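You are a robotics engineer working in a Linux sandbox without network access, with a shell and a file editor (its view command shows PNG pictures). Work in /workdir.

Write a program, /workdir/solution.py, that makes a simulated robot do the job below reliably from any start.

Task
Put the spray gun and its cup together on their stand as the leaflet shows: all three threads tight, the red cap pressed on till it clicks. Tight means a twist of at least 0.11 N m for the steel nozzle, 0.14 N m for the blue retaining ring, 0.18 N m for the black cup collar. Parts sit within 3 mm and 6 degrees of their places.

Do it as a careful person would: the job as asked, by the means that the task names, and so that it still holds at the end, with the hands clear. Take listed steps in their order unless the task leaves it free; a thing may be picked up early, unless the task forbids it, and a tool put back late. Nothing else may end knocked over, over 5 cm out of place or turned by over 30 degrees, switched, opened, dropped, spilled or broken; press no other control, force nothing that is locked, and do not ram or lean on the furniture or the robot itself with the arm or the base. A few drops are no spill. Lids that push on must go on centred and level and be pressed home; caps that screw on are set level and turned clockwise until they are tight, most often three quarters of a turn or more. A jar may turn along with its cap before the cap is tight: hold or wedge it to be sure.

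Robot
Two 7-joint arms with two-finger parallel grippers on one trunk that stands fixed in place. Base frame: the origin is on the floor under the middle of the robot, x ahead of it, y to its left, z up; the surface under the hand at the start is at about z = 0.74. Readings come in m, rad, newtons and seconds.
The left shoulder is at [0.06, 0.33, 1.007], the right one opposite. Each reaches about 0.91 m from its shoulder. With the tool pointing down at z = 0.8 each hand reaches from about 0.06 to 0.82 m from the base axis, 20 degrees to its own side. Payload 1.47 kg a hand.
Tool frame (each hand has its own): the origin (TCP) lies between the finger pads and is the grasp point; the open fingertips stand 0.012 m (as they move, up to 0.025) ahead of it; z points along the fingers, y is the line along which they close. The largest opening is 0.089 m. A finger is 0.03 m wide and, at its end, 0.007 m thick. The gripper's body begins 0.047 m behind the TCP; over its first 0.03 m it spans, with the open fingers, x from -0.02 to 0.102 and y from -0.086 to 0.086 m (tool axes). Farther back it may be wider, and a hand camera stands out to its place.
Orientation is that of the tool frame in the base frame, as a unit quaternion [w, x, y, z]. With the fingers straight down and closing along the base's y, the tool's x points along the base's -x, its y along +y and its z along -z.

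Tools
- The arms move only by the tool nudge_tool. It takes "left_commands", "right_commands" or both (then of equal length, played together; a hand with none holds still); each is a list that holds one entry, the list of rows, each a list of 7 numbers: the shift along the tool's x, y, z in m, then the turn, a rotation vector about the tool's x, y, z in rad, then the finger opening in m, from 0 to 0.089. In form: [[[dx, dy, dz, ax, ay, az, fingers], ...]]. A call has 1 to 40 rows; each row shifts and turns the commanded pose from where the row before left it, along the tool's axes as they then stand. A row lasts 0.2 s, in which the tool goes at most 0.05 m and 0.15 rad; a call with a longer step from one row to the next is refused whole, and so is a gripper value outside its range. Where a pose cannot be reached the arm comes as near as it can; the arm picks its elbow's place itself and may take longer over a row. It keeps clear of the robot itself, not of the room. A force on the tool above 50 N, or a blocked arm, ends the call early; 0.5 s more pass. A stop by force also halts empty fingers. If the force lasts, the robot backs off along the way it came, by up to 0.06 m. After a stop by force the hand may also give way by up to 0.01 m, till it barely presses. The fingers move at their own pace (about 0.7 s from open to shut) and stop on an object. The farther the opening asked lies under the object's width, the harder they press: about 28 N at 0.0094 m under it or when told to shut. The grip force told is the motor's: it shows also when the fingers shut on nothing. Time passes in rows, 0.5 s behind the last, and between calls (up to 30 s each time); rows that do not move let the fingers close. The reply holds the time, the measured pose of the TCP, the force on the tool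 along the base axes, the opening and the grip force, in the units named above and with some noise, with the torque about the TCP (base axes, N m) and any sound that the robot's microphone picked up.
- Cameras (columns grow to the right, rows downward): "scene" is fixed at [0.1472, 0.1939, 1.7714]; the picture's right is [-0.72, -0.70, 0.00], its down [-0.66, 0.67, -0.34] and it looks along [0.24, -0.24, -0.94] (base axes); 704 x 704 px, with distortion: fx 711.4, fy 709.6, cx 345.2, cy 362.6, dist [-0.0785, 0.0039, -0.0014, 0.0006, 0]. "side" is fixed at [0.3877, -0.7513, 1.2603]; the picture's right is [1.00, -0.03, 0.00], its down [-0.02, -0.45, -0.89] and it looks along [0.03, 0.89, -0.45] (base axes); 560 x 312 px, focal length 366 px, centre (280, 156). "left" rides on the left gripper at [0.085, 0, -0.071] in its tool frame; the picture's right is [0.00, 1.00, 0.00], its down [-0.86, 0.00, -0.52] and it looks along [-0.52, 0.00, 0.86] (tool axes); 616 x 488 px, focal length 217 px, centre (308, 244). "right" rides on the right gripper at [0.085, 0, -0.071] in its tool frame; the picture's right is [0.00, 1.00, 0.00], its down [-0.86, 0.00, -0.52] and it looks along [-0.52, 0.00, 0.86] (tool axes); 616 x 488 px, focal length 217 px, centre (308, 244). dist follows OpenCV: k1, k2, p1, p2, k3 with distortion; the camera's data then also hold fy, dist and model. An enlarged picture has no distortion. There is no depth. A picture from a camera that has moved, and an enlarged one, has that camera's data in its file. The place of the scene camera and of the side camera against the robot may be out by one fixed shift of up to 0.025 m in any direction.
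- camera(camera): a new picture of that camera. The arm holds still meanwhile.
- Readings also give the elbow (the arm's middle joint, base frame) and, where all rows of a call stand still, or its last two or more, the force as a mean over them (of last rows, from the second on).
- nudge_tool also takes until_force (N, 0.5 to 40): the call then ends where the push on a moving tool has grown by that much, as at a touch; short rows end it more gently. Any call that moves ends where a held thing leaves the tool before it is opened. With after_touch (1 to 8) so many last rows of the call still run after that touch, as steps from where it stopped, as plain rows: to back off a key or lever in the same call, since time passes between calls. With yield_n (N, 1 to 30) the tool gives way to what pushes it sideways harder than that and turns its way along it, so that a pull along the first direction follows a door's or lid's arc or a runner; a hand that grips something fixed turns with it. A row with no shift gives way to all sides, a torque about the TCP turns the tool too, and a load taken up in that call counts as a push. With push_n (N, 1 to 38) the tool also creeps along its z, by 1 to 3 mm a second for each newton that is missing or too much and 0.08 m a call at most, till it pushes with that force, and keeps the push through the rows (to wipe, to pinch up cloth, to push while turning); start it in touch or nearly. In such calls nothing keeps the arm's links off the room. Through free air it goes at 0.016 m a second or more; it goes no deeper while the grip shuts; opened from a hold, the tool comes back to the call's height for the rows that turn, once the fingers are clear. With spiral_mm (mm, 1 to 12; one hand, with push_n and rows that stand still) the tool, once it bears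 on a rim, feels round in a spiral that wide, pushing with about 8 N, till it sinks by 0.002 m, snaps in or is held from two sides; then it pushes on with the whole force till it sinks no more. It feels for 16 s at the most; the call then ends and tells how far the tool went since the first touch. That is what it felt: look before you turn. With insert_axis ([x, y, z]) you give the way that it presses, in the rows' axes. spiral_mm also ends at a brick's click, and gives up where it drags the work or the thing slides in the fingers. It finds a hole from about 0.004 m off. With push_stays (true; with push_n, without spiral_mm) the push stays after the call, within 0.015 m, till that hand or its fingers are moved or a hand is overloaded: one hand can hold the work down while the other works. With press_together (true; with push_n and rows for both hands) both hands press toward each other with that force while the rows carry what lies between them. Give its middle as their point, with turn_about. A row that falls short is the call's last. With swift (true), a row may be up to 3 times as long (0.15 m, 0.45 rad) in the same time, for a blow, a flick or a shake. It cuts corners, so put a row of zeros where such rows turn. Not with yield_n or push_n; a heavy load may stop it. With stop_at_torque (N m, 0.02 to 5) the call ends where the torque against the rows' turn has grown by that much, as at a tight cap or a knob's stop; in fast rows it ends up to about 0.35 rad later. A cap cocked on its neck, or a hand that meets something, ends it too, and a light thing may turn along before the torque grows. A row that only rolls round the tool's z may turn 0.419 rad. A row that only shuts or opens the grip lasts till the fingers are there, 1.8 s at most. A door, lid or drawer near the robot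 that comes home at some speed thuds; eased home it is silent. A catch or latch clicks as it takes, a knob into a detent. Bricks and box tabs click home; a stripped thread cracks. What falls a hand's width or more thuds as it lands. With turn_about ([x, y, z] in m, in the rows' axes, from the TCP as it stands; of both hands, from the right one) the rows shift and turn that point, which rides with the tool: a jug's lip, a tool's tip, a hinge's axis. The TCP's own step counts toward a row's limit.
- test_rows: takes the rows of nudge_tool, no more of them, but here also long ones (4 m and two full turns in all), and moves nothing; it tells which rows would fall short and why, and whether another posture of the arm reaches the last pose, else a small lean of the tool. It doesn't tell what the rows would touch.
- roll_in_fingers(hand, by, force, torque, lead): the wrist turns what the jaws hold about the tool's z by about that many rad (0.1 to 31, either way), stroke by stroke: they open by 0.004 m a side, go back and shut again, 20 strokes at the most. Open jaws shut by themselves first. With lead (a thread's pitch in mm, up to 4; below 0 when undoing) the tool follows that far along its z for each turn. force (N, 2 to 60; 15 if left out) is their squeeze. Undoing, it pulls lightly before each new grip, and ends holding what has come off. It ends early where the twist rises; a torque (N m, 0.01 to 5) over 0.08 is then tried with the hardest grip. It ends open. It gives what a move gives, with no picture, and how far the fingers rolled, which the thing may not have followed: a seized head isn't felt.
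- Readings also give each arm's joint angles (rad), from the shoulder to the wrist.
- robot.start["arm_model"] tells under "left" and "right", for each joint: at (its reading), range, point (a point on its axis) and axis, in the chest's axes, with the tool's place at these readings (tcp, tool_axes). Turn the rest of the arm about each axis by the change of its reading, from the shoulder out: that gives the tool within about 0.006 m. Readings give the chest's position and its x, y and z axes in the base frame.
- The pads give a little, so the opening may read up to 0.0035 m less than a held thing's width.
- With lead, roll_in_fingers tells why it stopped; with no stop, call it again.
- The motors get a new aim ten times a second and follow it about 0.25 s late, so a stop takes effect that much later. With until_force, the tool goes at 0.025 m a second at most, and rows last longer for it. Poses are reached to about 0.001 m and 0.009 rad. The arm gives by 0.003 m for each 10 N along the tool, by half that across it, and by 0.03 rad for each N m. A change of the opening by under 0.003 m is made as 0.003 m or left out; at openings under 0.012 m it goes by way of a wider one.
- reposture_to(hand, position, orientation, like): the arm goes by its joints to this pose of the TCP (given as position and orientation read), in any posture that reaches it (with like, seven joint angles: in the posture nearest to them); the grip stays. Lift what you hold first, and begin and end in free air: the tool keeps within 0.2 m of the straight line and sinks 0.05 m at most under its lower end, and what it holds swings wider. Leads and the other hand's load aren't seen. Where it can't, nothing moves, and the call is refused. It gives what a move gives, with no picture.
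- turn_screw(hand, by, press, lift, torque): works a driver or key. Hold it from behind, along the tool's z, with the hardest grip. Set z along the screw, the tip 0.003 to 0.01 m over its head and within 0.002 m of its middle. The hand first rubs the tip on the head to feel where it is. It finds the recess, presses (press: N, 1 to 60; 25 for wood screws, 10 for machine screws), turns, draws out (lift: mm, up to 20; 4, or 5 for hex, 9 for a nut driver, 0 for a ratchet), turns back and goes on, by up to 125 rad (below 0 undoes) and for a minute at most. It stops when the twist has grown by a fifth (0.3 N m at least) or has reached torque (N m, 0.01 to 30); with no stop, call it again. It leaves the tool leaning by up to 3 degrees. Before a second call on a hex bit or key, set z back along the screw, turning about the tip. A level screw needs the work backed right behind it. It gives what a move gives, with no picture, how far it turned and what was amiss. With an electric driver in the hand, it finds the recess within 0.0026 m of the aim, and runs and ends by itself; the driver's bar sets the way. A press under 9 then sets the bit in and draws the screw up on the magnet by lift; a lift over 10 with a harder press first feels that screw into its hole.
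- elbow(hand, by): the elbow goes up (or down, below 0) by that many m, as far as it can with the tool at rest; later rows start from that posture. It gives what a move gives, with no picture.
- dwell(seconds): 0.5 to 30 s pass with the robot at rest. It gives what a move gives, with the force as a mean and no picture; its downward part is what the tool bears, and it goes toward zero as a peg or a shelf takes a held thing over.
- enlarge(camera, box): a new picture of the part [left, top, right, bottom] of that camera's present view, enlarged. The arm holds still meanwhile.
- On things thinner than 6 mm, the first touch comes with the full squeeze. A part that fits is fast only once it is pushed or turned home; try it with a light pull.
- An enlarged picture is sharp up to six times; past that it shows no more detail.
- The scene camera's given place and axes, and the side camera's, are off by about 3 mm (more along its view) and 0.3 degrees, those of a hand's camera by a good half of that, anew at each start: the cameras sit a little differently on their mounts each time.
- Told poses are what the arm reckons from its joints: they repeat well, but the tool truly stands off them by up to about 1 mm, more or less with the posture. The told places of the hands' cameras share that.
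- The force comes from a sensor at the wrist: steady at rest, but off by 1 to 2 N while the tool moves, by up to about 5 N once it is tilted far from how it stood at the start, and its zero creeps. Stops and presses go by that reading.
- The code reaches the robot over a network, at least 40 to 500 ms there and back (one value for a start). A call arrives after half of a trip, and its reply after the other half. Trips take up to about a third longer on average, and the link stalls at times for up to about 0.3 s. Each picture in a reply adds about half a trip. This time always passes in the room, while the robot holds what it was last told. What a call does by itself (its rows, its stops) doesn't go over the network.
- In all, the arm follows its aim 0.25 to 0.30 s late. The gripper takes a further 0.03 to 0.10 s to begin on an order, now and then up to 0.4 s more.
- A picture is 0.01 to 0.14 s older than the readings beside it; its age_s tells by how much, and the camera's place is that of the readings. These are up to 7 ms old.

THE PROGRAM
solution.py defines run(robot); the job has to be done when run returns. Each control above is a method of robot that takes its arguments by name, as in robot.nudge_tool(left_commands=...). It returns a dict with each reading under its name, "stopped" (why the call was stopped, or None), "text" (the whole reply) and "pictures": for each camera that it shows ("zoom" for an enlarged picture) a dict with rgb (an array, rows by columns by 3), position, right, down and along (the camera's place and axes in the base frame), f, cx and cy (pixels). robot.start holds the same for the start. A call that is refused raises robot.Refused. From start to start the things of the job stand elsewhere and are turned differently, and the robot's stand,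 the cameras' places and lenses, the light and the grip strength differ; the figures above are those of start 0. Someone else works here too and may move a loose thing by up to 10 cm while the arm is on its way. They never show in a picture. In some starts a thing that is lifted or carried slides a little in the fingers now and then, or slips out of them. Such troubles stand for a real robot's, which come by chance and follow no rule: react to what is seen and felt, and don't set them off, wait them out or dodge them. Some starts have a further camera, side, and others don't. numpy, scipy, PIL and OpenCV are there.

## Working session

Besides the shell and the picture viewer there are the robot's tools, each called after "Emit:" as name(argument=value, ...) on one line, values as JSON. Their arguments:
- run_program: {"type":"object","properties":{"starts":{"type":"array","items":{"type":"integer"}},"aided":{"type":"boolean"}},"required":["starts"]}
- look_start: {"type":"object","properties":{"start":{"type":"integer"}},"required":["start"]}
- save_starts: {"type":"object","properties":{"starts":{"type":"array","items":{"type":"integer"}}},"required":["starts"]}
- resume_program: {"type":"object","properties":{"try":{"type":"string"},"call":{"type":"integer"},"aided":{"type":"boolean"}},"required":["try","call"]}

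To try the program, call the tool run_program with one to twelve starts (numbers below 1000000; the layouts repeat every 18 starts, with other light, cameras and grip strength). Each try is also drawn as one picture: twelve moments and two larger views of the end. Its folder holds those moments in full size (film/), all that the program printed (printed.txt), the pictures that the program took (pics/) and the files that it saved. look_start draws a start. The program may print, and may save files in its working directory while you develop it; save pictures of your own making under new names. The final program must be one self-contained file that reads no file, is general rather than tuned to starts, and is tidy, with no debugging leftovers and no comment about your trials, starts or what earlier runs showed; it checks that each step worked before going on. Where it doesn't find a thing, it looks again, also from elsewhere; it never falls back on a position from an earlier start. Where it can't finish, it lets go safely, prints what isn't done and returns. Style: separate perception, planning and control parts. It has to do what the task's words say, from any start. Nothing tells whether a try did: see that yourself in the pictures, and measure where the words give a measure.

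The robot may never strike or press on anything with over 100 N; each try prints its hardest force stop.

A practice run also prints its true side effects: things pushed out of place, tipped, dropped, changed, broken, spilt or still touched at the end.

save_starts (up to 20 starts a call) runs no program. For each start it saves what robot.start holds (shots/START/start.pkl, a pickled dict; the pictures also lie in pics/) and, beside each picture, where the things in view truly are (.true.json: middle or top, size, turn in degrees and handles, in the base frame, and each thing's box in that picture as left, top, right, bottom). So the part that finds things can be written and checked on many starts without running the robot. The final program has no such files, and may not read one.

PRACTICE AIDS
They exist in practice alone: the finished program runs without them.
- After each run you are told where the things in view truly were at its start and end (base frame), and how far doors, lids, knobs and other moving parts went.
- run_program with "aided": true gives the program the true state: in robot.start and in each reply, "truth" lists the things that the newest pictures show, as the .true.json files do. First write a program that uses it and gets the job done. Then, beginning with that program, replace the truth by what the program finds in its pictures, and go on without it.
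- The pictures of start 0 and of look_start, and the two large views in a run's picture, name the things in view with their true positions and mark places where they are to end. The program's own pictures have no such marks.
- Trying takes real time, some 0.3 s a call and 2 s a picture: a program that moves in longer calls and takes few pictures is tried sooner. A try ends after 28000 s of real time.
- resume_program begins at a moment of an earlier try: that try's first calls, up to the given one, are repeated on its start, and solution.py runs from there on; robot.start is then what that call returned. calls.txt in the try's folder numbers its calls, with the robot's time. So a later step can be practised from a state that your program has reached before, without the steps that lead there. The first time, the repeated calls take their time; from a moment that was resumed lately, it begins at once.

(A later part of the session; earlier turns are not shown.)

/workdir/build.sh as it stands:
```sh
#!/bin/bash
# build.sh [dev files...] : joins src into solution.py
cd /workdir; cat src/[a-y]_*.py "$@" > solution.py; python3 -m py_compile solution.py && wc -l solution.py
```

```bash
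cd /workdir && cat src/k_arm.py; sed -n 1,300p src/m_job.py
```

```text
# =============================================================================
# Control: one arm with its hand and camera
# =============================================================================

class Trouble(Exception):
    """A step did not go as planned."""


class Link:
    """The robot's controls, with its newest readings and all that it has heard."""

    def __init__(self, robot):
        self.robot, self.start = robot, robot.start
        self.readings, self.sounds = dict(robot.start), []

    def call(self, control, **arguments):
        try:
            reply = getattr(self.robot, control)(**arguments)
        except self.robot.Refused as refusal:
            raise Trouble(f"{control} was refused: {refusal}") from refusal
        self.readings.update(reply)
        self.sounds += [line for line in reply["text"].splitlines() if line.startswith("heard")]
        return reply

    @property
    def heard_click(self):
        return any("snap" in sound or "click" in sound for sound in self.sounds)


class Arm:
    """Moves one hand along straight lines and takes pictures with its camera."""

    def __init__(self, link, side):
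        self.link, self.side = link, side
        self.reach = Reach(side, link.start["arm_model"][side], link.start["chest position"])
        self.lens = link.start["pictures"][side]
        self.mount_error = np.zeros(6)
        self.asked_opening = min(self.opening, WIDE_OPEN)
        self.camera_in_tool = self.pose.inverse() * Pose(self.lens["position"], camera_axes(self.lens))

    # ---- readings ----

    def reading(self, name):
        return np.array(self.link.readings[f"{self.side}_{name}"], float)

    @property
    def pose(self):
        w, x, y, z = self.reading("orientation")
        return Pose(self.reading("position"), Rotation.from_quat([x, y, z, w]).as_matrix())

    @property
    def opening(self):
        return float(self.reading("gripper_width"))

    @property
    def grips(self):
        return self.reading("finger_force") > 4 and self.opening > 1.5 * MM

    @property
    def twist(self):
        return float(self.reading("torque")[2])

    @property
    def elbow_is_out(self):
        return abs(self.reading("joint angles")[2]) > 0.8

    @property
    def roll(self):
        """The wrist's roll, with the whole turns taken from its joint."""
        by_joint = np.pi + self.reading("joint angles")[6] * (1 if self.side == "right" else -1)
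        return by_joint + wrap(self.reach.roll_of(self.pose) - by_joint)

    # ---- pictures ----

    def _view(self, picture):
        """The camera's place is reckoned from the tool's, so that both share the arm's error."""
        placed = {**picture, "position": self.pose.outward(self.camera_in_tool.origin)}
        return View(placed, self.pose, self.opening, self.mount_error)

    def enlarge(self, centre, width):
        """An enlarged picture of the part of the camera's view that is so many pixels wide."""
        size = np.array(self.lens["rgb"].shape[1::-1])
        half = size * np.clip(width / size[0], 1 / 6, 1) / 2
        centre = np.clip(centre, half, size - half)
        box = np.round(np.concatenate([centre - half, centre + half])).astype(int).tolist()
        return self._view(self.link.call("enlarge", camera=self.side, box=box)["pictures"]["zoom"])

    def look_at(self, point, radius):
        """An enlarged picture of a ball in space."""
        local = (self.pose * self.camera_in_tool).inward(point)
        depth = max(local[2], 0.03)
        centre = np.array([self.lens["cx"], self.lens["cy"]]) + self.lens["f"] * local[:2] / depth
        return self.enlarge(centre, 2.6 * self.lens["f"] * radius * norm(local) / depth ** 2)

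    def tiles(self):
        """Four enlargements that cover the bench from a survey pose."""
        focal, centre = self.lens["f"], np.array([self.lens["cx"], self.lens["cy"]])
        outward = 1 if self.side == "left" else -1
        return [self.enlarge(centre + focal * np.array([across * outward, down]), 0.945 * focal)
                for across in (-0.66, 0.25) for down in (-0.75, -0.105)]

    # ---- motion ----

    def rows(self, waypoints, step=0.04):
        """Rows that lead through the waypoints and keep the wrist within its range."""
        rows, last, roll = [], self.pose, self.roll
        for goal in waypoints:
            for pose in self.reach.between(last, roll, goal, step):
                move = last.inverse() * pose
                rows.append([*move.origin.tolist(), *turn_vector(move.axes).tolist(), self.asked_opening])
                last = pose
            roll = self.reach.roll_towards(goal, roll)
        return rows

    def still(self, count):
        return [[0.0] * 6 + [self.asked_opening]] * count

    def play(self, rows, **options):
        """Play rows; returns why they were stopped, or None."""
        for first in range(0, len(rows), 40):
            options[f"{self.side}_commands"] = [rows[first:first + 40]]
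            stopped = self.link.call("nudge_tool", **options)["stopped"]
            if stopped:
                return stopped
        return None

    def move(self, *waypoints, step=0.04):
        """Go through free air."""
        for _ in range(3):
            stopped = self.play(self.rows(waypoints, step) + self.still(2))
            miss = self.pose.inverse() * waypoints[-1]
            if stopped:
                raise Trouble(f"the {self.side} arm was stopped: {stopped}")
            if norm(miss.origin) < 3 * MM and norm(turn_vector(miss.axes)) < 0.03:
                return
            waypoints = waypoints[-1:]
        raise Trouble(f"the {self.side} arm fell short by {norm(miss.origin):.3f} m")

    def settle(self, goal, tolerance=0.35 * MM):
        """Come as close to a nearby pose as the joints allow."""
        for _ in range(4):
            miss = self.pose.inverse() * goal
            if norm(miss.origin * [1, 1, 0.5]) < tolerance and norm(turn_vector(miss.axes)) < 0.008:
                return
            self.play(self.rows([goal]) + self.still(1))

    def feel(self, goal, force, step=2 * MM):
        """Go slowly towards a pose till the push has grown by a force; tells whether it did."""
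        return self.play(self.rows([goal], step) + self.still(2), until_force=force) is not None

    def back_off(self, distance):
        self.move(self.reach.drawn_in(self.pose.shifted(-self.pose.axes[:, 2] * distance)))

    def swing(self, goal):
        """Go to a pose by the joints, into the posture with the elbow up; the arm stays where it is if it can't."""
        x, y, z, w = Rotation.from_matrix(goal.axes).as_quat()
        with suppress(Trouble):
            self.link.call("reposture_to", hand=self.side, position=goal.origin.tolist(), orientation=[w, x, y, z],
                           like=self.reach.posture(goal))

    def set_opening(self, opening):
        self.asked_opening = float(np.clip(opening, 0, WIDE_OPEN))
        self.play(self.still(3))


# =============================================================================
# Control: moving about the bench and keeping track of it
# =============================================================================

SURVEY_PLACES = {"left": (0.49, 0.22, 1.15), "right": (0.49, -0.14, 1.15)}
SURVEY_SHIFTS = ((0, 0, 0), (0.04, 0.04, 0), (0.06, -0.04, 0), (-0.03, 0.02, 0))
INSPECTION_ROLLS = (1.2, np.pi, 2 * np.pi - 1.2)
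SWING_SAG = 0.05
PARKING_PLACES = {"left": (0.33, 0.42, 1.08), "right": (0.33, -0.42, 1.08)}


@dataclass
class Load:
    """A part in a hand."""

    arm: Arm
    part: Part
    gripped: Pose           # the part's pose in the tool's frame as the fingers closed
    width: float
    marks: Marks = None
    slide: float = 0.0

    @property
    def held(self):
        return self.gripped * Pose(-UP * self.slide)

    @property
    def tips(self):
        return self.held.inward([0, 0, fingertip_lead(self.width)])[2]

    @property
    def pose(self):
        return self.arm.pose * self.held

    def tool_for(self, pose):
        return pose * self.held.inverse()

    def look(self):
        return self.arm.look_at(self.pose.outward(self.part.middle), self.part.size + 0.008)


class Station:
    """Both arms at the bench: they look it over, fetch parts and set them down."""

    def __init__(self, robot):
        self.link = Link(robot)
        self.arms = [Arm(self.link, side) for side in ("left", "right")]
        self.reaches = [arm.reach for arm in self.arms]
        self.survey_shifts = cycle(SURVEY_SHIFTS)
        self.bench = None
        self.homes = {}         # the gun and the seat, as each arm reckons them
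        self.load = None
        self.doubted = {}       # parts that may not stand upright, with the places where they were last

    # ---- moving about ----

    def cross(self, arm, goal, hang=0.025):
        """Go to a pose by way of the travel height. Straight moves let the elbow drift out; a swing brings it up."""
        def above(pose, level):
            return [arm.reach.drawn_in(pose.at_height(level))] if pose.origin[2] < level - 3 * MM else []

        far = norm((goal.origin - arm.pose.origin)[:2]) > 0.05
        swings = arm.elbow_is_out or max(goal.tilt, arm.pose.tilt) > STEEP_LEAN or (far and self.load is None)
        level = TRAVEL + hang + SWING_SAG * swings
        for pose in above(arm.pose, level):
            arm.move(pose)
        if swings:
            arm.swing([*above(goal, level), goal][0])
        arm.move(*above(goal, TRAVEL + hang), goal)

    def hover(self, arm, point, roll):
        self.cross(arm, arm.reach.drawn_in(arm.reach.pose([*point[:2], TRAVEL + 0.025], roll)))

    def park(self, arm):
        place = PARKING_PLACES[arm.side]
        if norm(arm.pose.origin - place) > 0.02:
            self.cross(arm, arm.reach.pose(place, np.clip(arm.roll, ROLLS[0], ROLLS[-1])))

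    def other(self, arm):
        return self.arms[arm is self.arms[0]]

    def nearest_arm(self, point):
        return min(self.arms, key=lambda arm: norm(arm.reach.shoulder - point))

    # ---- looking the bench over ----

    def overviews(self):
        """A picture of the whole bench from each hand; each time from other places."""
        shift = next(self.survey_shifts)
        for arm in sorted(self.arms, key=lambda arm: arm.pose.origin[2]):
            self.cross(arm, Pose(SURVEY_PLACES[arm.side], TOOL_DOWN).shifted(shift))
        return [Overview(arm.tiles()) for arm in self.arms]

    def calibrate(self, arm, overview):
        """Find the camera's error on its mount, and the gun and the seat, by looking at them from all round."""
        self.park(self.other(arm))
        gun, seat = self.bench.home("gun"), self.bench.home("seat")
        views = [(overview, GUN_HEAD), (overview, CUP_SEAT)]
        rolls = np.linspace(0.6, 2 * np.pi - 0.6, 4)
        for roll in rolls if arm.roll < np.pi else rolls[::-1]:
            self.hover(arm, (gun + seat) / 2, roll)
            views += [(arm.look_at(gun - 0.01 * UP, 0.03), GUN_HEAD), (arm.look_at(seat, 0.045), CUP_SEAT)]
        result = calibrate(views, gun, seat)
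        if result is None:
            raise Trouble("the views of the stand do not agree")
        arm.mount_error, (gun, seat) = result
        self.homes[arm] = {"gun": gun, "seat": seat}

    def map_bench(self):
        overviews = self.overviews()
        stand = find_stand(overviews)
        if stand is None:
            raise Trouble("the stand was not found")
        self.bench = Bench(stand)
        for arm, overview in zip(self.arms, overviews):
            self.calibrate(arm, overview)
            overview.camera = overview.corrected(arm.mount_error)
        gun, seat = (np.mean([self.homes[arm][name] for arm in self.arms], axis=0) for name in ("gun", "seat"))
        self.bench.stand = Pose(gun * [1, 1, 0], turn(UP * np.arctan2(*(seat - gun)[1::-1])))
        self.bench.survey(overviews, LEAFLET_ORDER)
        if len(self.bench.loose) < len(LEAFLET_ORDER):
            self.survey()

    def survey(self):
        upright = [part for part in LEAFLET_ORDER if not self.bench.is_on_stand(part) and part not in self.doubted]
        self.bench.survey(self.overviews(), upright)

    # ---- fetching a part ----

    def plan_grasp(self, part, foot, upright_only=False):
        return plan_grasp(part, foot, self.bench.home(part.home), self.bench.obstacles(part), self.reaches,
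                          [arm.roll for arm in self.arms], upright_only)

    def sight(self, arm, part, views, slack):
        """Add a close view of a loose part and correct its place by it."""
        foot = self.bench.loose.pop(part).origin
        views.append(arm.look_at(foot + part.middle, part.size + slack))
        heights = set(np.round([foot[2], BENCH, BENCH + part.perch, self.bench.surface_at(foot)], 4))
        fit = measure_part(views, part, Pose(foot), slack, heights, self.bench.solids_near(foot))
        if fit is None:
            self.doubted[part] = foot
            raise Trouble(f"the {part.name} is not where it was")
        self.bench.loose[part] = fit.pose
        return fit.pose.origin

    def arm_with(self, reach):
        return self.arms[self.reaches.index(reach)]

    def take(self, part, grasp=None):
        """Pick a loose part up and lift it to the travel height."""
        foot = self.bench.loose[part].origin
        grasp = grasp or self.with_room(part, foot, lambda: self.plan_grasp(part, foot))
        arm = self.arm_with(grasp.reach)
        self.park(self.other(arm))
        arm.asked_opening = grasp.opening
        self.cross(arm, grasp.gate(foot))
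        views = []
        arm.move(grasp.near(self.sight(arm, part, views, 0.012)))
        foot = self.sight(arm, part, views, 0.004)
        self.close_on(arm, grasp, Pose(foot, turn(UP * horn_heading(views, Pose(foot))) if part is AIR_CAP else None))
        del self.bench.loose[part]
        arm.move(arm.pose.shifted(UP * 0.015), grasp.near(foot).shifted(UP * 0.005), grasp.gate(foot))

    def with_room(self, part, point, plan):
        """Plan a hold on a part; if there is no room for the fingers, set the loose parts next to it aside."""
        gaps = {other: norm((pose.origin - point)[:2]) - other.shape.radius - part.size
                for other, pose in self.bench.loose.items() if other is not part}
        hold = plan()
        for other in sorted(gaps, key=gaps.get):
            grasp = hold is None and gaps[other] < 0.03 and self.plan_grasp(other, self.bench.loose[other].origin)
            if grasp:
                self.take(other, grasp)
                self.set_aside()
                hold = plan()
        if hold is None:
            raise Trouble(f"there is no room for the fingers at the {part.name}")
        return hold

    def close_on(self, arm, grasp, pose):
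        """Go down round a part from the near pose and grip it."""
        part, foot = grasp.part, pose.origin
        arm.settle(grasp.near(foot), 1.5 * MM)
        if not arm.feel(grasp.holding(foot), 8, 5 * MM):
            arm.settle(grasp.holding(foot), (0.35 if part.twist else 0.6) * MM)
        if norm(arm.pose.origin - grasp.holding(foot).origin) < 2 * MM:
            arm.set_opening(part.width - SQUEEZE)
        if not (arm.grips and part.fits_between(arm.opening)):
            arm.set_opening(grasp.opening)
            arm.move(grasp.near(foot))
            raise Trouble(f"the fingers did not close on the {part.name}")
        self.load = Load(arm, part, arm.pose.inverse() * pose, part.width)
        self.load.gripped.origin[1] = 0
        self.load.marks = Marks(self.load.look(), part.shape, self.load.pose)

    def check_grip(self):
        if not (self.load.arm.grips and self.load.part.fits_between(self.load.arm.opening)):
            raise Trouble(f"the {self.load.part.name} has slipped")

    def follow_slide(self):
        """See how far the held part has slid down in the fingers."""
        self.check_grip()
        slide, match = self.load.marks.slide(self.load.look())
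        if match < 0.22:
            raise Trouble(f"the {self.load.part.name} has turned in the fingers")
        self.load.slide = slide if abs(slide) > 0.8 * MM else 0.0

    def regrip(self):
        """Take a part that has slid, and that now bears on something, at the usual height again."""
        arm, part = self.load.arm, self.load.part
        if self.load.slide > 1.5 * MM:
            arm.set_opening(part.width + 2 * FINGER_GAP)
            arm.settle(arm.pose.shifted(-UP * self.load.slide))
            arm.set_opening(part.width - SQUEEZE)
            self.load.slide = 0.0

    # ---- setting it down ----

    def carry(self, pose):
        hang = max(self.load.arm.pose.origin[2] - self.load.pose.origin[2], 0.025)
        self.cross(self.load.arm, self.load.tool_for(pose), hang)

    def let_go(self):
        """Open the hand and draw it clear of the part."""
        arm, part = self.load.arm, self.load.part
        arm.set_opening(part.width + 2 * FINGER_GAP)
        self.load = None
        arm.back_off(part.shape.height - part.tips + 0.016)

    def set_aside(self):
        """Put the held part down on a free place of the bench, on its foot if the hand can turn it so far."""
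        load, arm, part = self.load, self.load.arm, self.load.part
        release = plan_release(part, load.held, load.width)
        obstacles = self.bench.obstacles()
        for spot in free_spots(part, self.bench, arm.reach):
            tool = plan_setting_down(part, load.held, release, spot, obstacles, arm.reach, arm.roll)
            if tool and self.plan_grasp(part, spot, upright_only=True):
                break
        else:
            raise Trouble(f"there is no free place for the {part.name}")
        self.cross(arm, tool.shifted(UP * 0.025), max(release.height, 0.025))
        arm.feel(tool.shifted(-UP * 0.005), 3)
        arm.set_opening(release.opening)
        if release.stands:
            self.bench.loose[part] = Pose([*load.pose.origin[:2], BENCH])
        else:
            self.doubted[part] = spot
        self.load = None
        arm.move(arm.reach.drawn_in(arm.pose.shifted(UP * (part.shape.height + 0.02))))

    def empty_hand(self):
        """Put down what a hand holds after trouble; whether held or lost, it may have tipped."""
        load = self.load
        if load:
            if load.arm.grips:
                self.set_aside()
            self.bench.loose.pop(load.part, None)
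            self.doubted[load.part], self.load = load.pose.origin, None

    # ---- standing a fallen part up ----

    def inspect(self, part, places):
        """The pose of a part that is near one of some places, in whatever attitude."""
        for place in places:
            arm = self.nearest_arm(place)
            self.park(self.other(arm))
            arm.asked_opening, views = 0.03, []
            for roll in INSPECTION_ROLLS[::1 if arm.roll < np.pi else -1]:
                self.hover(arm, place, roll)
                views.append(arm.look_at(place * [1, 1, 0] + UP * (BENCH + part.size), part.size + 0.03))
            pose = fit_anyhow(views, part, place, 0.02, self.bench.solids_near(place))
            if pose:
                self.bench.forget_clutter(pose.outward(part.middle), part.size + 0.012)
                return pose
            self.bench.searched[part].append(place)
        raise Trouble(f"the {part.name} was not found")

    def pinch(self, part, pose):
        """Grip a fallen part and lift it off the bench."""
        self.doubted[part] = middle = pose.outward(part.middle)
        reach, tool, pinch = self.with_room(
            part, middle, lambda: plan_pinch(part, pose, self.bench.obstacles(), self.reaches))
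        arm, above = self.arm_with(reach), tool.shifted(way_up(tool) * (2 * part.size + 0.01))
        self.park(self.other(arm))
        arm.asked_opening = pinch.opening
        self.cross(arm, reach.drawn_in(above))
        arm.settle(tool.shifted(way_up(tool) * 0.02))
        if not arm.feel(tool, 4, 4 * MM):
            arm.settle(tool, 0.6 * MM)
        if norm(arm.pose.origin - tool.origin) < 3 * MM:
            arm.set_opening(pinch.width - SQUEEZE)
        if arm.grips and abs(arm.opening - pinch.width) < 0.004:
            self.load = Load(arm, part, arm.pose.inverse() * pose, pinch.width)
            del self.doubted[part]
        else:
            arm.set_opening(pinch.opening)
        arm.move(reach.drawn_in(above))
        if self.load is None:
            raise Trouble(f"the fingers did not close on the fallen {part.name}")
```

```bash
cd /workdir && sed -n 300,620p src/m_job.py; cat devlog.py ex13.py
```

```text
            raise Trouble(f"the fingers did not close on the fallen {part.name}")

    def stand_up(self, part):
        """Find a lost or doubted part and, if it has tipped, turn it back onto its foot."""
        places = self.bench.places_to_search(part, self.doubted.pop(part, self.bench.home(part.home)))
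        for _ in range(4):
            pose = self.inspect(part, places)
            if pose.tilt < 0.09 and (part.reversible or pose.axes[2, 2] > 0):
                self.bench.loose[part] = self.bench.standing(part, pose.outward(part.middle) - part.middle)
            else:
                self.pinch(part, pose)
                self.set_aside()
            if part in self.bench.loose:
                return
            places = [self.doubted.pop(part)]
        raise Trouble(f"the {part.name} does not stand")


# =============================================================================
# Control: the job
# =============================================================================

ATTEMPTS = 7
COLLAR_STROKE = 1.8


def persist(step, recover=lambda: None):
    """Do a step; after trouble, recover and do it again, a few times."""
    for attempt in range(ATTEMPTS):
        try:
            if attempt:
                recover()
            return step()
        except Trouble as trouble:
            if attempt == ATTEMPTS - 1:
                raise
            print(f"Trying again: {trouble}.")


class Job(Station):
    """Puts the parts together."""

    def __init__(self, robot):
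        super().__init__(robot)
        self.to_do = [f"fit the {part.name}" for part in LEAFLET_ORDER]

    def assemble(self):
        persist(self.map_bench)
        for part in LEAFLET_ORDER:
            self.install(part)
            self.to_do.pop(0)

    def install(self, part):
        self.survey_shifts = cycle(SURVEY_SHIFTS)
        persist(lambda: self.fit(part), self.recover)
        if part is AIR_CAP:
            persist(self.align_horns)
        if part is COLLAR:
            persist(self.tighten_collar)

    def recover(self):
        self.empty_hand()
        self.survey()

    def retire(self):
        """Put down what is still held and draw both hands clear."""
        for step in [self.empty_hand] + [lambda arm=arm: self.park(arm) for arm in self.arms]:
            try:
                step()
            except Trouble as trouble:
                print(f"While clearing up: {trouble}.")

    # ---- bringing a part to its place ----

    def fetch(self, part):
        """Take a part in such a way that the hand can fit it; returns the pose in which it goes to its place."""
        for _ in range(2):
            if part not in self.bench.loose:
                self.stand_up(part)
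            self.take(part)
            place = self.plan_fitting()
            if place:
                return place
            self.set_aside()
        raise Trouble(f"the hand does not reach the place of the {part.name}")

    def fit(self, part):
        if not self.has_dropped_in(part):
            self.bring(part)
        self.bench.fitted.append(part)

    def bring(self, part):
        place = self.fetch(part)
        arm = self.load.arm
        self.carry(place.at_height(self.bench.top_at(part.home) + 0.010))
        self.follow_slide()
        self.link.sounds.clear()
        self.lower(place)
        finishes = {NOZZLE: self.screw_on_gun, RING: self.screw_on_gun, COLLAR: self.run_collar_down, RED_CAP: self.press_on}
        if part in finishes:
            self.regrip()
        finishes.get(part, self.let_go)()
        if part is not SPRING and not self.sits(arm, part):
            raise Trouble(f"the {part.name} does not sit in its place")

    def plan_fitting(self):
        """The pose in which the held part goes to its place; None if the hand cannot bring it there as it holds it."""
        arm, part = self.load.arm, self.load.part
        if arm.pose.tilt > 0.05:
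            return None
        foot = self.homes[arm][part.home] + UP * max(part.rest, part.room - self.load.tips)
        options = {"sweep": COLLAR_STROKE} if part is COLLAR else {}
        if part is AIR_CAP:
            options = {"headings": self.bench.stand_heading + np.array([0, np.pi])}
        rise = self.bench.top_at(part.home) + 0.010 - foot[2]
        return plan_placing(part, self.load.held, foot, self.bench.obstacles(), arm.reach, arm.roll, rise, **options)

    def lower(self, place):
        """Lower the held part, which hangs over its place, till it bears on what takes it or the fingers have no room."""
        load, arm, part = self.load, self.load.arm, self.load.part
        home = self.homes[arm][part.home][2]
        bears = home + (part.entry if part.twist else part.rest)
        arm.settle(load.tool_for(place.at_height(self.bench.top_at(part.home) + 0.004)))
        for _ in range(3):
            lowest = home + part.room - load.tips
            if arm.feel(load.tool_for(place.at_height(max(bears - 0.003, lowest))), 5):
                self.follow_slide()
            self.check_grip()
            if load.pose.origin[2] < max(bears, lowest) + 0.0025:
                return
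            arm.play(arm.still(3), push_n=6, spiral_mm=3)
            place = load.pose
        raise Trouble(f"the {part.name} does not go on")

    def has_dropped_in(self, part):
        """A part that was lost right over its place may have fallen into it; one that needs fastening is taken again."""
        home = self.bench.home(part.home)
        if part is SPRING or part not in self.doubted or norm((self.doubted[part] - home)[:2]) > 0.012:
            return False
        arm = self.nearest_arm(home)
        self.park(self.other(arm))
        self.hover(arm, home, 0.6)
        sits = self.sits(arm, part)
        if sits and (part.twist or part is RED_CAP):
            self.bench.loose[part] = self.bench.place_of(part)
        return sits and part not in self.bench.loose

    def sits(self, arm, part):
        """See whether a part sits in its place, if need be from several sides. The needle's height shows the spring's."""
        self.bench.loose.pop(part, None)
        self.doubted.pop(part, None)
        place = Pose(self.homes[arm][part.home] + UP * part.rest)
        for roll in (None, 1.5, np.pi, 4.8):
            if roll:
                self.hover(arm, place.origin, roll)
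            view = arm.look_at(place.outward(part.middle), max(part.size + 0.012, 0.03))
            rise, support = height_on_axis(view, part, place, self.bench.solids_near(place.origin))
            if support > 0.4 and abs(rise) < 3.3 * MM:
                return True
        if support > 0.5:
            self.bench.loose[part] = place.shifted(UP * rise)
        else:
            self.doubted[part] = place.origin
        return False

    def align_horns(self):
        """Turn the air cap on the gun till its horns lie along the stand."""
        self.load = None
        grasp = self.plan_grasp(AIR_CAP, self.bench.place_of(AIR_CAP).origin, upright_only=True)
        if grasp is None:
            raise Trouble("there is no room for the fingers at the air cap")
        arm = self.arm_with(grasp.reach)
        place = Pose(self.homes[arm]["gun"] + UP * AIR_CAP.rest)
        self.park(self.other(arm))
        arm.asked_opening = grasp.opening
        self.cross(arm, grasp.near(place.origin))
        for _ in range(4):
            view = arm.look_at(place.outward(AIR_CAP.middle), 0.03)
            error = wrap(horn_heading([view], place) - self.bench.stand_heading, np.pi)
            if abs(error) < np.radians(2.5):
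                return
            self.close_on(arm, grasp, place)
            arm.move(Pose(place.origin, turn(-UP * error)) * Pose(-place.origin) * arm.pose)
            self.let_go()
        raise Trouble("the air cap's horns do not lie along the stand")

    # ---- the threads on the gun ----

    def roll_on(self, angle, torque):
        """Turn the held part in the fingers; tells how far, and whether the twist rose to the torque."""
        arm = self.load.arm
        reply = self.link.call("roll_in_fingers", hand=arm.side, by=angle, force=20, lead=PITCH / MM, torque=torque)
        arm.asked_opening = self.load.part.width + 2 * FINGER_GAP
        return reply["fingers rolled"], "torque asked" in (reply["stopped"] or "")

    def screw_on_gun(self):
        arm, part = self.load.arm, self.load.part
        turned, tight = 0.0, False
        for _ in range(4):
            rolled, tight = self.roll_on(max(THREAD_TURN + 2 - turned, 2), 1.3 * part.twist)
            turned += rolled
            if tight:
                break
        for _ in range(2):
            tight |= self.roll_on(0.6, 1.9 * part.twist)[1]
        if not tight or turned < THREAD_TURN - 3:
            self.link.call("roll_in_fingers", hand=arm.side, by=-turned - 1, force=20, lead=-PITCH / MM)
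            arm.set_opening(part.width - SQUEEZE)
            raise Trouble(f"the {part.name} did not screw home")
        self.let_go()

    # ---- the collar ----

    def run_collar_down(self):
        """Spin the collar down its thread, pressing a little so that the cup stays behind."""
        def rows(count, opening, advance=0.0, angle=0.0):
            return [[0, 0, advance / count, 0, 0, angle / count, opening]] * count

        arm, press, lead = self.load.arm, 0.002, PITCH * COLLAR_STROKE / (2 * np.pi)
        shut, clear = COLLAR.width - 0.007, COLLAR.width + 0.008
        forth = rows(1, shut) + rows(1, shut, press) + rows(6, shut, angle=COLLAR_STROKE) + rows(1, shut, lead - press)
        back = rows(1, shut) + rows(1, clear) + rows(5, clear, angle=-COLLAR_STROKE) + rows(1, clear)
        for stroke in range(int(THREAD_TURN / COLLAR_STROKE) + 2):
            if arm.play(back + forth if stroke else forth):
                break
        self.let_go()

    def tighten_collar(self):
        """One hand holds the cup while the other turns the collar tight."""
        turner = self.nearest_arm(self.bench.home("seat"))
        holder = self.other(turner)
        hold = plan_cup_hold(self.bench.stand, self.homes[holder]["seat"])
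        before = hold.shifted(-hold.axes[:, 2] * 0.055)
        self.park(turner)
        holder.asked_opening = CUP.width + 0.018
        self.cross(holder, before)
        try:
            if holder.feel(hold, 6, 5 * MM):
                raise Trouble("the fingers met something at the cup")
            holder.set_opening(CUP.width - 0.008)
            self.turn_collar(turner, holder, hold)
        finally:
            holder.set_opening(CUP.width + 0.018)
            holder.move(before)
            self.park(holder)

    def turn_collar(self, turner, holder, hold):
        collar = self.homes[turner]["seat"] + UP * COLLAR.rest
        grips = [plan_collar_hold(hold, collar, angle) for angle in np.arange(-0.35, 0.36, 0.07)]
        above = grips[0].shifted(-grips[0].axes[:, 2] * 0.045)
        turner.asked_opening = COLLAR.width + 0.010
        self.cross(turner, above)
        try:
            if turner.feel(grips[0], 6, 5 * MM):
                raise Trouble("the fingers met something at the collar")
            if not any(self.collar_stroke(turner, holder, grips) for _ in range(12)):
                raise Trouble("the collar did not get tight")
        finally:
            turner.set_opening(COLLAR.width + 0.010)
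            turner.move(above)
            self.park(turner)

    def collar_stroke(self, turner, holder, grips):
        """Turn the collar through the grips step by step; tells whether both wrists felt it get tight."""
        turner.asked_opening = COLLAR.width + 0.010
        turner.play(turner.still(2))
        turner.move(grips[0])
        unloaded, twists = turner.twist - holder.twist, [0.0]
        turner.set_opening(0)
        for grip, next_grip in zip(grips, grips[1:]):
            move = grip.inverse() * next_grip
            turner.play([[*move.origin.tolist(), *turn_vector(move.axes).tolist(), 0]])
            twists.append((turner.twist - holder.twist - unloaded) / 2)
            if min(twists[-2:]) > 1.6 * COLLAR.twist:
                return True
        return False

    # ---- the red cap ----

    def push_till_click(self, arm, forces):
        for force in forces:
            if not self.link.heard_click:
                arm.play(arm.still(8), push_n=force)
        return self.link.heard_click

    def press_on(self):
        """Press the cap till it clicks: first in the grip and, if that is too weak, with the fingertips on its top."""
        arm, cap = self.load.arm, self.load.pose
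        arm.set_opening(0)
        clicked = self.push_till_click(arm, (11, 14))
        self.let_go()
        if not clicked:
            arm.set_opening(0)
            on_top = Pose(cap.origin + UP * (RED_CAP.shape.height + fingertip_lead(0)), arm.pose.axes)
            arm.move(on_top.shifted(UP * 0.006))
            arm.feel(on_top.shifted(-UP * 0.003), 4)
            clicked = self.push_till_click(arm, (18, 25, 32))
            arm.back_off(0.015)
        if not clicked:
            self.bench.loose[RED_CAP] = Pose(cap.origin)
            raise Trouble("the red cap did not click")


def run(robot):
    job = Job(robot)
    try:
        job.assemble()
    except Trouble as trouble:
        print(f"Giving up: {trouble}.")
    job.retire()
    print(f"Not done: {', '.join(job.to_do)}." if job.to_do else "The gun and its cup are assembled.")

import pickle, time, base64
np.set_printoptions(precision=2, suppress=True, linewidth=200)
NCALL = [0]; LINK = [None]
def mm(x): return np.round(np.asarray(x) * 1000, 1).tolist()
LOG = open('log.txt', 'w')
def log(*a): print('[%d]' % NCALL[0], *a, flush=True, file=LOG)
def dump(name, v):
    cv2.imwrite(name + '.jpg', np.ascontiguousarray(np.clip(v.rgb, 0, 255).astype('uint8')[:, :, ::-1]), [1, 97])
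    pickle.dump(dict(pic={k: x for k, x in v.picture.items() if k != 'rgb'}, tool=(v.tool.origin, v.tool.axes), opening=v.opening, camera=(v.camera.origin, v.camera.axes), truth=LINK[0].readings.get('truth')), open(name + '.pkl', 'wb'))
_call = Link.call
TRACE = open('trace.txt', 'w')
def call(self, control, **k):
    LINK[0] = self
    r = _call(self, control, **k); NCALL[0] += 1
    t = r.get('text', ''); side = k.get('hand') or k.get('camera') or ('left' if 'left_commands' in k else 'right'); R = self.readings; side = 'left' if side == 'scene' else side
    print(NCALL[0], R['clock'], control, side, mm(R[side + '_position']), 'w', R[side + '_gripper_width'], R[side + '_finger_force'], 'F', R[side + '_contact_force'], 'T', R[side + '_torque'], 'J', R[side + '_joint angles'], file=TRACE, flush=True)
    if control not in ('enlarge', 'nudge_tool', 'camera', 'elbow', 'reposture_to') or 'short' in t or r.get('stopped') and 'as much as was asked' not in r['stopped'] or 'heard' in t or 'spiral_mm' in k or 'push_n' in k:
        log('   ', control, side, '|', ' '.join(l for l in t.split('\n') if not l.startswith(('left_', 'right_', 'chest', 'truth', 'clock', 'left joints allow', 'right joints allow')))[:500], '| F', R[side + '_contact_force'])
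    return r
Link.call = call
_enlarge = Arm.enlarge
def enlarge(self, c, w):
    v = _enlarge(self, c, w); v.name = 'v%03d' % NCALL[0]; dump(v.name, v); return v
Arm.enlarge = enlarge
def truth_of(part):
    for t in LINK[0].readings.get('truth', []):
        if t['name'] == part.name: return t
def tfoot(t): return np.r_[t['centre'][:2], t['foot_top_z'][0]]
_measure = measure_part
def measure_part(views, part, guess, *a):
    f = _measure(views, part, guess, *a); t = truth_of(part)
    log('  measure', part.name, views[-1].name, None if f is None else (mm(f.pose.origin), 'shift', mm(f.pose.origin - guess.origin), round(f.support, 2)), 'true', t and (mm(tfoot(t) - (f.pose if f else guess).origin), t['tilt']))
    return f
_cal = calibrate
def calibrate(*a):
    r = _cal(*a); log('calibrate', r and (mm(r[0]), mm(r[1]))); return r
_plan = plan_grasp
def plan_grasp(part, foot, home, ob, *a, **k):
    g = _plan(part, foot, home, ob, *a, **k)
    if a[2] and not g: return g
    log('plan', part.name, mm(foot), g and '%s roll %.1f lean %d aside %d room %d' % (g.reach.side, g.reach.roll_of(g.holding(foot)), np.degrees(g.lean) + .5, g.aside * 1000, min(99, 1000 * g.room(foot, nearby(ob, foot, foot[2] + (g.tips - .002 if g.tips < 0 else .002))))), 't', LINK[0].readings['clock'])
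    return g
def save_state(job, name, **more):
    b = job.bench
    P = lambda p: p and (p.origin, p.axes)
    pickle.dump(dict(call=NCALL[0], stand=P(b.stand), loose={k.name: P(v) for k, v in b.loose.items()}, fitted=[k.name for k in b.fitted], block=P(b.block),
        sheets=[s.astype('f4') for s in b.sheets], clutter=b.clutter.astype('f4'), first=b.first_tints.astype('f2'), homes=[job.homes[a] for a in job.arms], err=[a.mount_error for a in job.arms],
        asked=[a.asked_opening for a in job.arms], start={k: v for k, v in job.link.start.items() if k in ('arm_model', 'chest position')},
        lens=[{k: v for k, v in a.lens.items() if k != 'rgb'} for a in job.arms], cam=[P(a.camera_in_tool) for a in job.arms], more=more), open('state_%s.pkl' % name, 'wb'))
    log('state', name)
def load_job(robot, blob):
    import zlib
    s = pickle.loads(zlib.decompress(base64.b64decode(blob))); N = {p.name: p for p in LEAFLET_ORDER}
    class R:
        Refused = robot.Refused
        start = {**robot.start, **s['start'], 'pictures': {side: {**s['lens'][i], 'rgb': np.zeros((488, 616, 3), 'uint8')} for i, side in enumerate(('left', 'right'))}}
        def __getattr__(self, k): return getattr(robot, k)
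    job = Job(R()); NCALL[0] = s['call']; LINK[0] = job.link
    for i, a in enumerate(job.arms):
        a.mount_error, a.asked_opening, a.camera_in_tool = s['err'][i], s['asked'][i], Pose(*s['cam'][i]); job.homes[a] = s['homes'][i]
    b = job.bench = Bench(Pose(*s['stand'])); b.loose = {N[k]: Pose(*v) for k, v in s['loose'].items()}; b.fitted = [N[k] for k in s['fitted']]
    b.block = s['block'] and Pose(*s['block']); b.sheets, b.clutter, b.first_tints = s['sheets'], s['clutter'], s['first'].astype('f4')
    return job, s['more']
_slide = Marks.slide
def slide(self, view):
    r = _slide(self, view); L = JOB[0].load; t = truth_of(L.part)
    log('  in hand', L.part.name, view.name, 'w', L.arm.opening, 'slide %.1f match %.2f' % (r[0] * 1000, r[1]), 'true', t and (mm(L.arm.pose.inward(tfoot(t)) - L.gripped.origin), t['tilt']))
    return r
Marks.slide = slide
JOB = [None]; _init = Job.__init__
def init(self, robot):
    JOB[0] = self; _init(self, robot)
Job.__init__ = init
_height = height_on_axis
def height_on_axis(view, part, place, others):
    r = _height(view, part, place, others); t = truth_of(part)
    log('  fitted', part.name, view.name, 'rise %.1f support %.2f' % (r[0] * 1000, r[1]), 'true', t and (mm(tfoot(t) - place.origin), t['tilt'], t['yaw']), *([truth_of(AIR_CAP) and truth_of(AIR_CAP)['yaw']] if part is RING else []))
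    return r
_lower = Job.lower
def lower(self, place):
    try: _lower(self, place)
    finally:
        if self.load: log('  lowered', mm(self.load.pose.origin - self.homes[self.load.arm][self.load.part.home]), 'F', self.load.arm.reading('contact_force'))
Job.lower = lower
_install = Job.install
def install(self, part):
    if part in self.bench.fitted: return
    save_state(self, part.name.split()[-2] + '_' + part.name.split()[-1]); _install(self, part)
Job.install = install
_tighten = Job.tighten_collar
def tighten_collar(self):
    save_state(self, 'tighten'); _tighten(self)
Job.tighten_collar = tighten_collar
_survey = Bench.survey
def survey(self, overviews, parts):
    _survey(self, overviews, parts)
    log('survey: missing', [p.name for p in parts if p not in self.loose], 'sheets', len(self.sheets), 'clutter', len(self.clutter), 'block', self.block is not None)
Bench.survey = survey
_anyhow = fit_anyhow
def fit_anyhow(views, part, point, reach, others):
    p = _anyhow(views, part, point, reach, others); t = truth_of(part)
    if p is None: log('  anyhow none', part.name, *[v.name for v in views], 'at', mm(point), 'true', t and (mm(t['centre']), t['tilt'])); return None
    f = Fit(p, 0)
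    log('  anyhow', part.name, *[v.name for v in views], 'at', mm(point), 'score %.2f sup %.2f tilt %d' % (f.support, support(views, part.shape, f.pose, others), np.degrees(np.arccos(np.clip(f.pose.axes[2, 2], -1, 1)))), 'mid', mm(f.pose.outward(part.middle)), 'true', t and (mm(t['centre'] - f.pose.outward(part.middle + UP * part.horns / 2)), t['tilt']))
    return p
_pinch = plan_pinch
def plan_pinch(part, pose, ob, reaches):
    t = time.process_time(); r = _pinch(part, pose, ob, reaches)
    pickle.dump((part.name, pose.origin, pose.axes, ob.astype('f4')), open('pinch_%d.pkl' % NCALL[0], 'wb'))
    if r: rel = plan_release(part, r[2].held, r[2].width)
    log('  pinch', r and '%s roll %.1f lean %d slope %d w %.1f bite %.1f cost %.1f release %d stands %s' % (r[0].side, r[0].roll_of(r[1]), np.degrees(r[1].tilt), np.degrees(np.arcsin(r[1].axes[2, 1])), 1000 * r[2].width, 6 / (r[2].cost - rel.cost), r[2].cost, np.degrees(rel.lean), rel.stands), r and mm(r[1].origin), 'cpu %d' % (time.process_time() - t))
    return r
_aside = Station.set_aside
def set_aside(self):
    L = self.load; v = L.look(); t = truth_of(L.part); log('  held', v.name, 'w', L.arm.opening, 'true', t and (mm(L.arm.pose.inward(t['centre']) - L.held.outward(L.part.middle + UP * L.part.horns / 2)), t['tilt']))
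    _aside(self); v = L.arm.look_at(L.pose.origin * [1, 1, 0] + UP * BENCH, 0.06); t = truth_of(L.part)
    log('  set aside', v.name, mm(L.pose.origin), L.arm.reading('joint angles'), 'true', t and (mm(t['centre']), t['tilt']))
Station.set_aside = set_aside
_horn = horn_heading
def horn_heading(views, cap):
    r = _horn(views, cap); t = truth_of(AIR_CAP); log('  horns %.1f' % np.degrees(r), 'true', t and t['yaw'], 'stand %.1f' % np.degrees(JOB[0].bench.stand_heading)); return r
_print = print
def print(*a, **k):
    if 'file' in k: return _print(*a, **k)
    log('PRINT', *a); _print('[%d]' % NCALL[0], *a, **k)
_stroke = Job.collar_stroke
def collar_stroke(self, turner, holder, grips):
    play = turner.play; tw = []
    def p(rows, **k):
        r = play(rows, **k); tw.append((turner.twist, holder.twist)); return r
    turner.play = p
    try: r = _stroke(self, turner, holder, grips)
    finally: del turner.play
    log('  stroke', tw, 'F', turner.reading('contact_force'), holder.reading('contact_force'), holder.reading('joint angles'))
    return r
Job.collar_stroke = collar_stroke
if 'BLOB' in globals():
    _Job = Job
    def run(robot):
        job, more = load_job(robot, BLOB); job.map_bench = lambda: None
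        if 'experiment' in globals(): return experiment(job)
        try: job.assemble()
        except Trouble as trouble: print('Giving up', trouble)
        job.retire()

RNG = [None]; DROPS = set()
_close = Station.close_on
def close_on(self, arm, grasp, pose):
    if RNG[0] is None:
        RNG[0] = np.random.default_rng(int(self.link.start['left_position'][0] * 1e5) + 7)
        DROPS.update(LEAFLET_ORDER[i] for i in RNG[0].choice(13, 4, replace=False)); log('WILL DROP', [p.name for p in DROPS])
    _close(self, arm, grasp, pose); part, rng, foot = grasp.part, RNG[0], pose.origin
    if part in DROPS and part in self.bench.loose:
        DROPS.discard(part); del self.bench.loose[part]
        gate = grasp.gate(foot); tilt = turn(heading(rng.uniform(0, 6.28)) * rng.uniform(0.05, 0.4))
        arm.move(arm.pose.shifted(UP * 0.015), grasp.near(foot).shifted(UP * 0.005))
        rows = arm.rows([arm.reach.drawn_in(Pose(gate.origin, tilt @ gate.axes))])
        for r in rows[rng.integers(0, len(rows)):]: r[6] = grasp.opening
        arm.asked_opening = grasp.opening; arm.play(rows + arm.still(6))
        self.link.call('camera', camera='scene'); t = truth_of(part)
        print('DROP', part.name, 'from', mm(foot), '->', t and (mm(t['centre']), 'tilt', t['tilt']))
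        raise Trouble('injected')
Station.close_on = close_on
```

```bash
cd /workdir && cp -r src src_ctx7 && ./build.sh devlog.py && cat lg.sh && ls runs | tail -5
```

```text
2231 solution.py
#!/bin/bash
d=$(ls -d /workdir/runs/$1* | tail -1); cut -c1-${2:-330} $d/log.txt | sed -e 's/the force on the tool changed by as much as was asked; the commanded pose now lies on the row.s line, as far along as the tool got/touch/' -e 's/nudge_tool //'
031_start135
032_start140
032_start141
032_start142
032_start143
```

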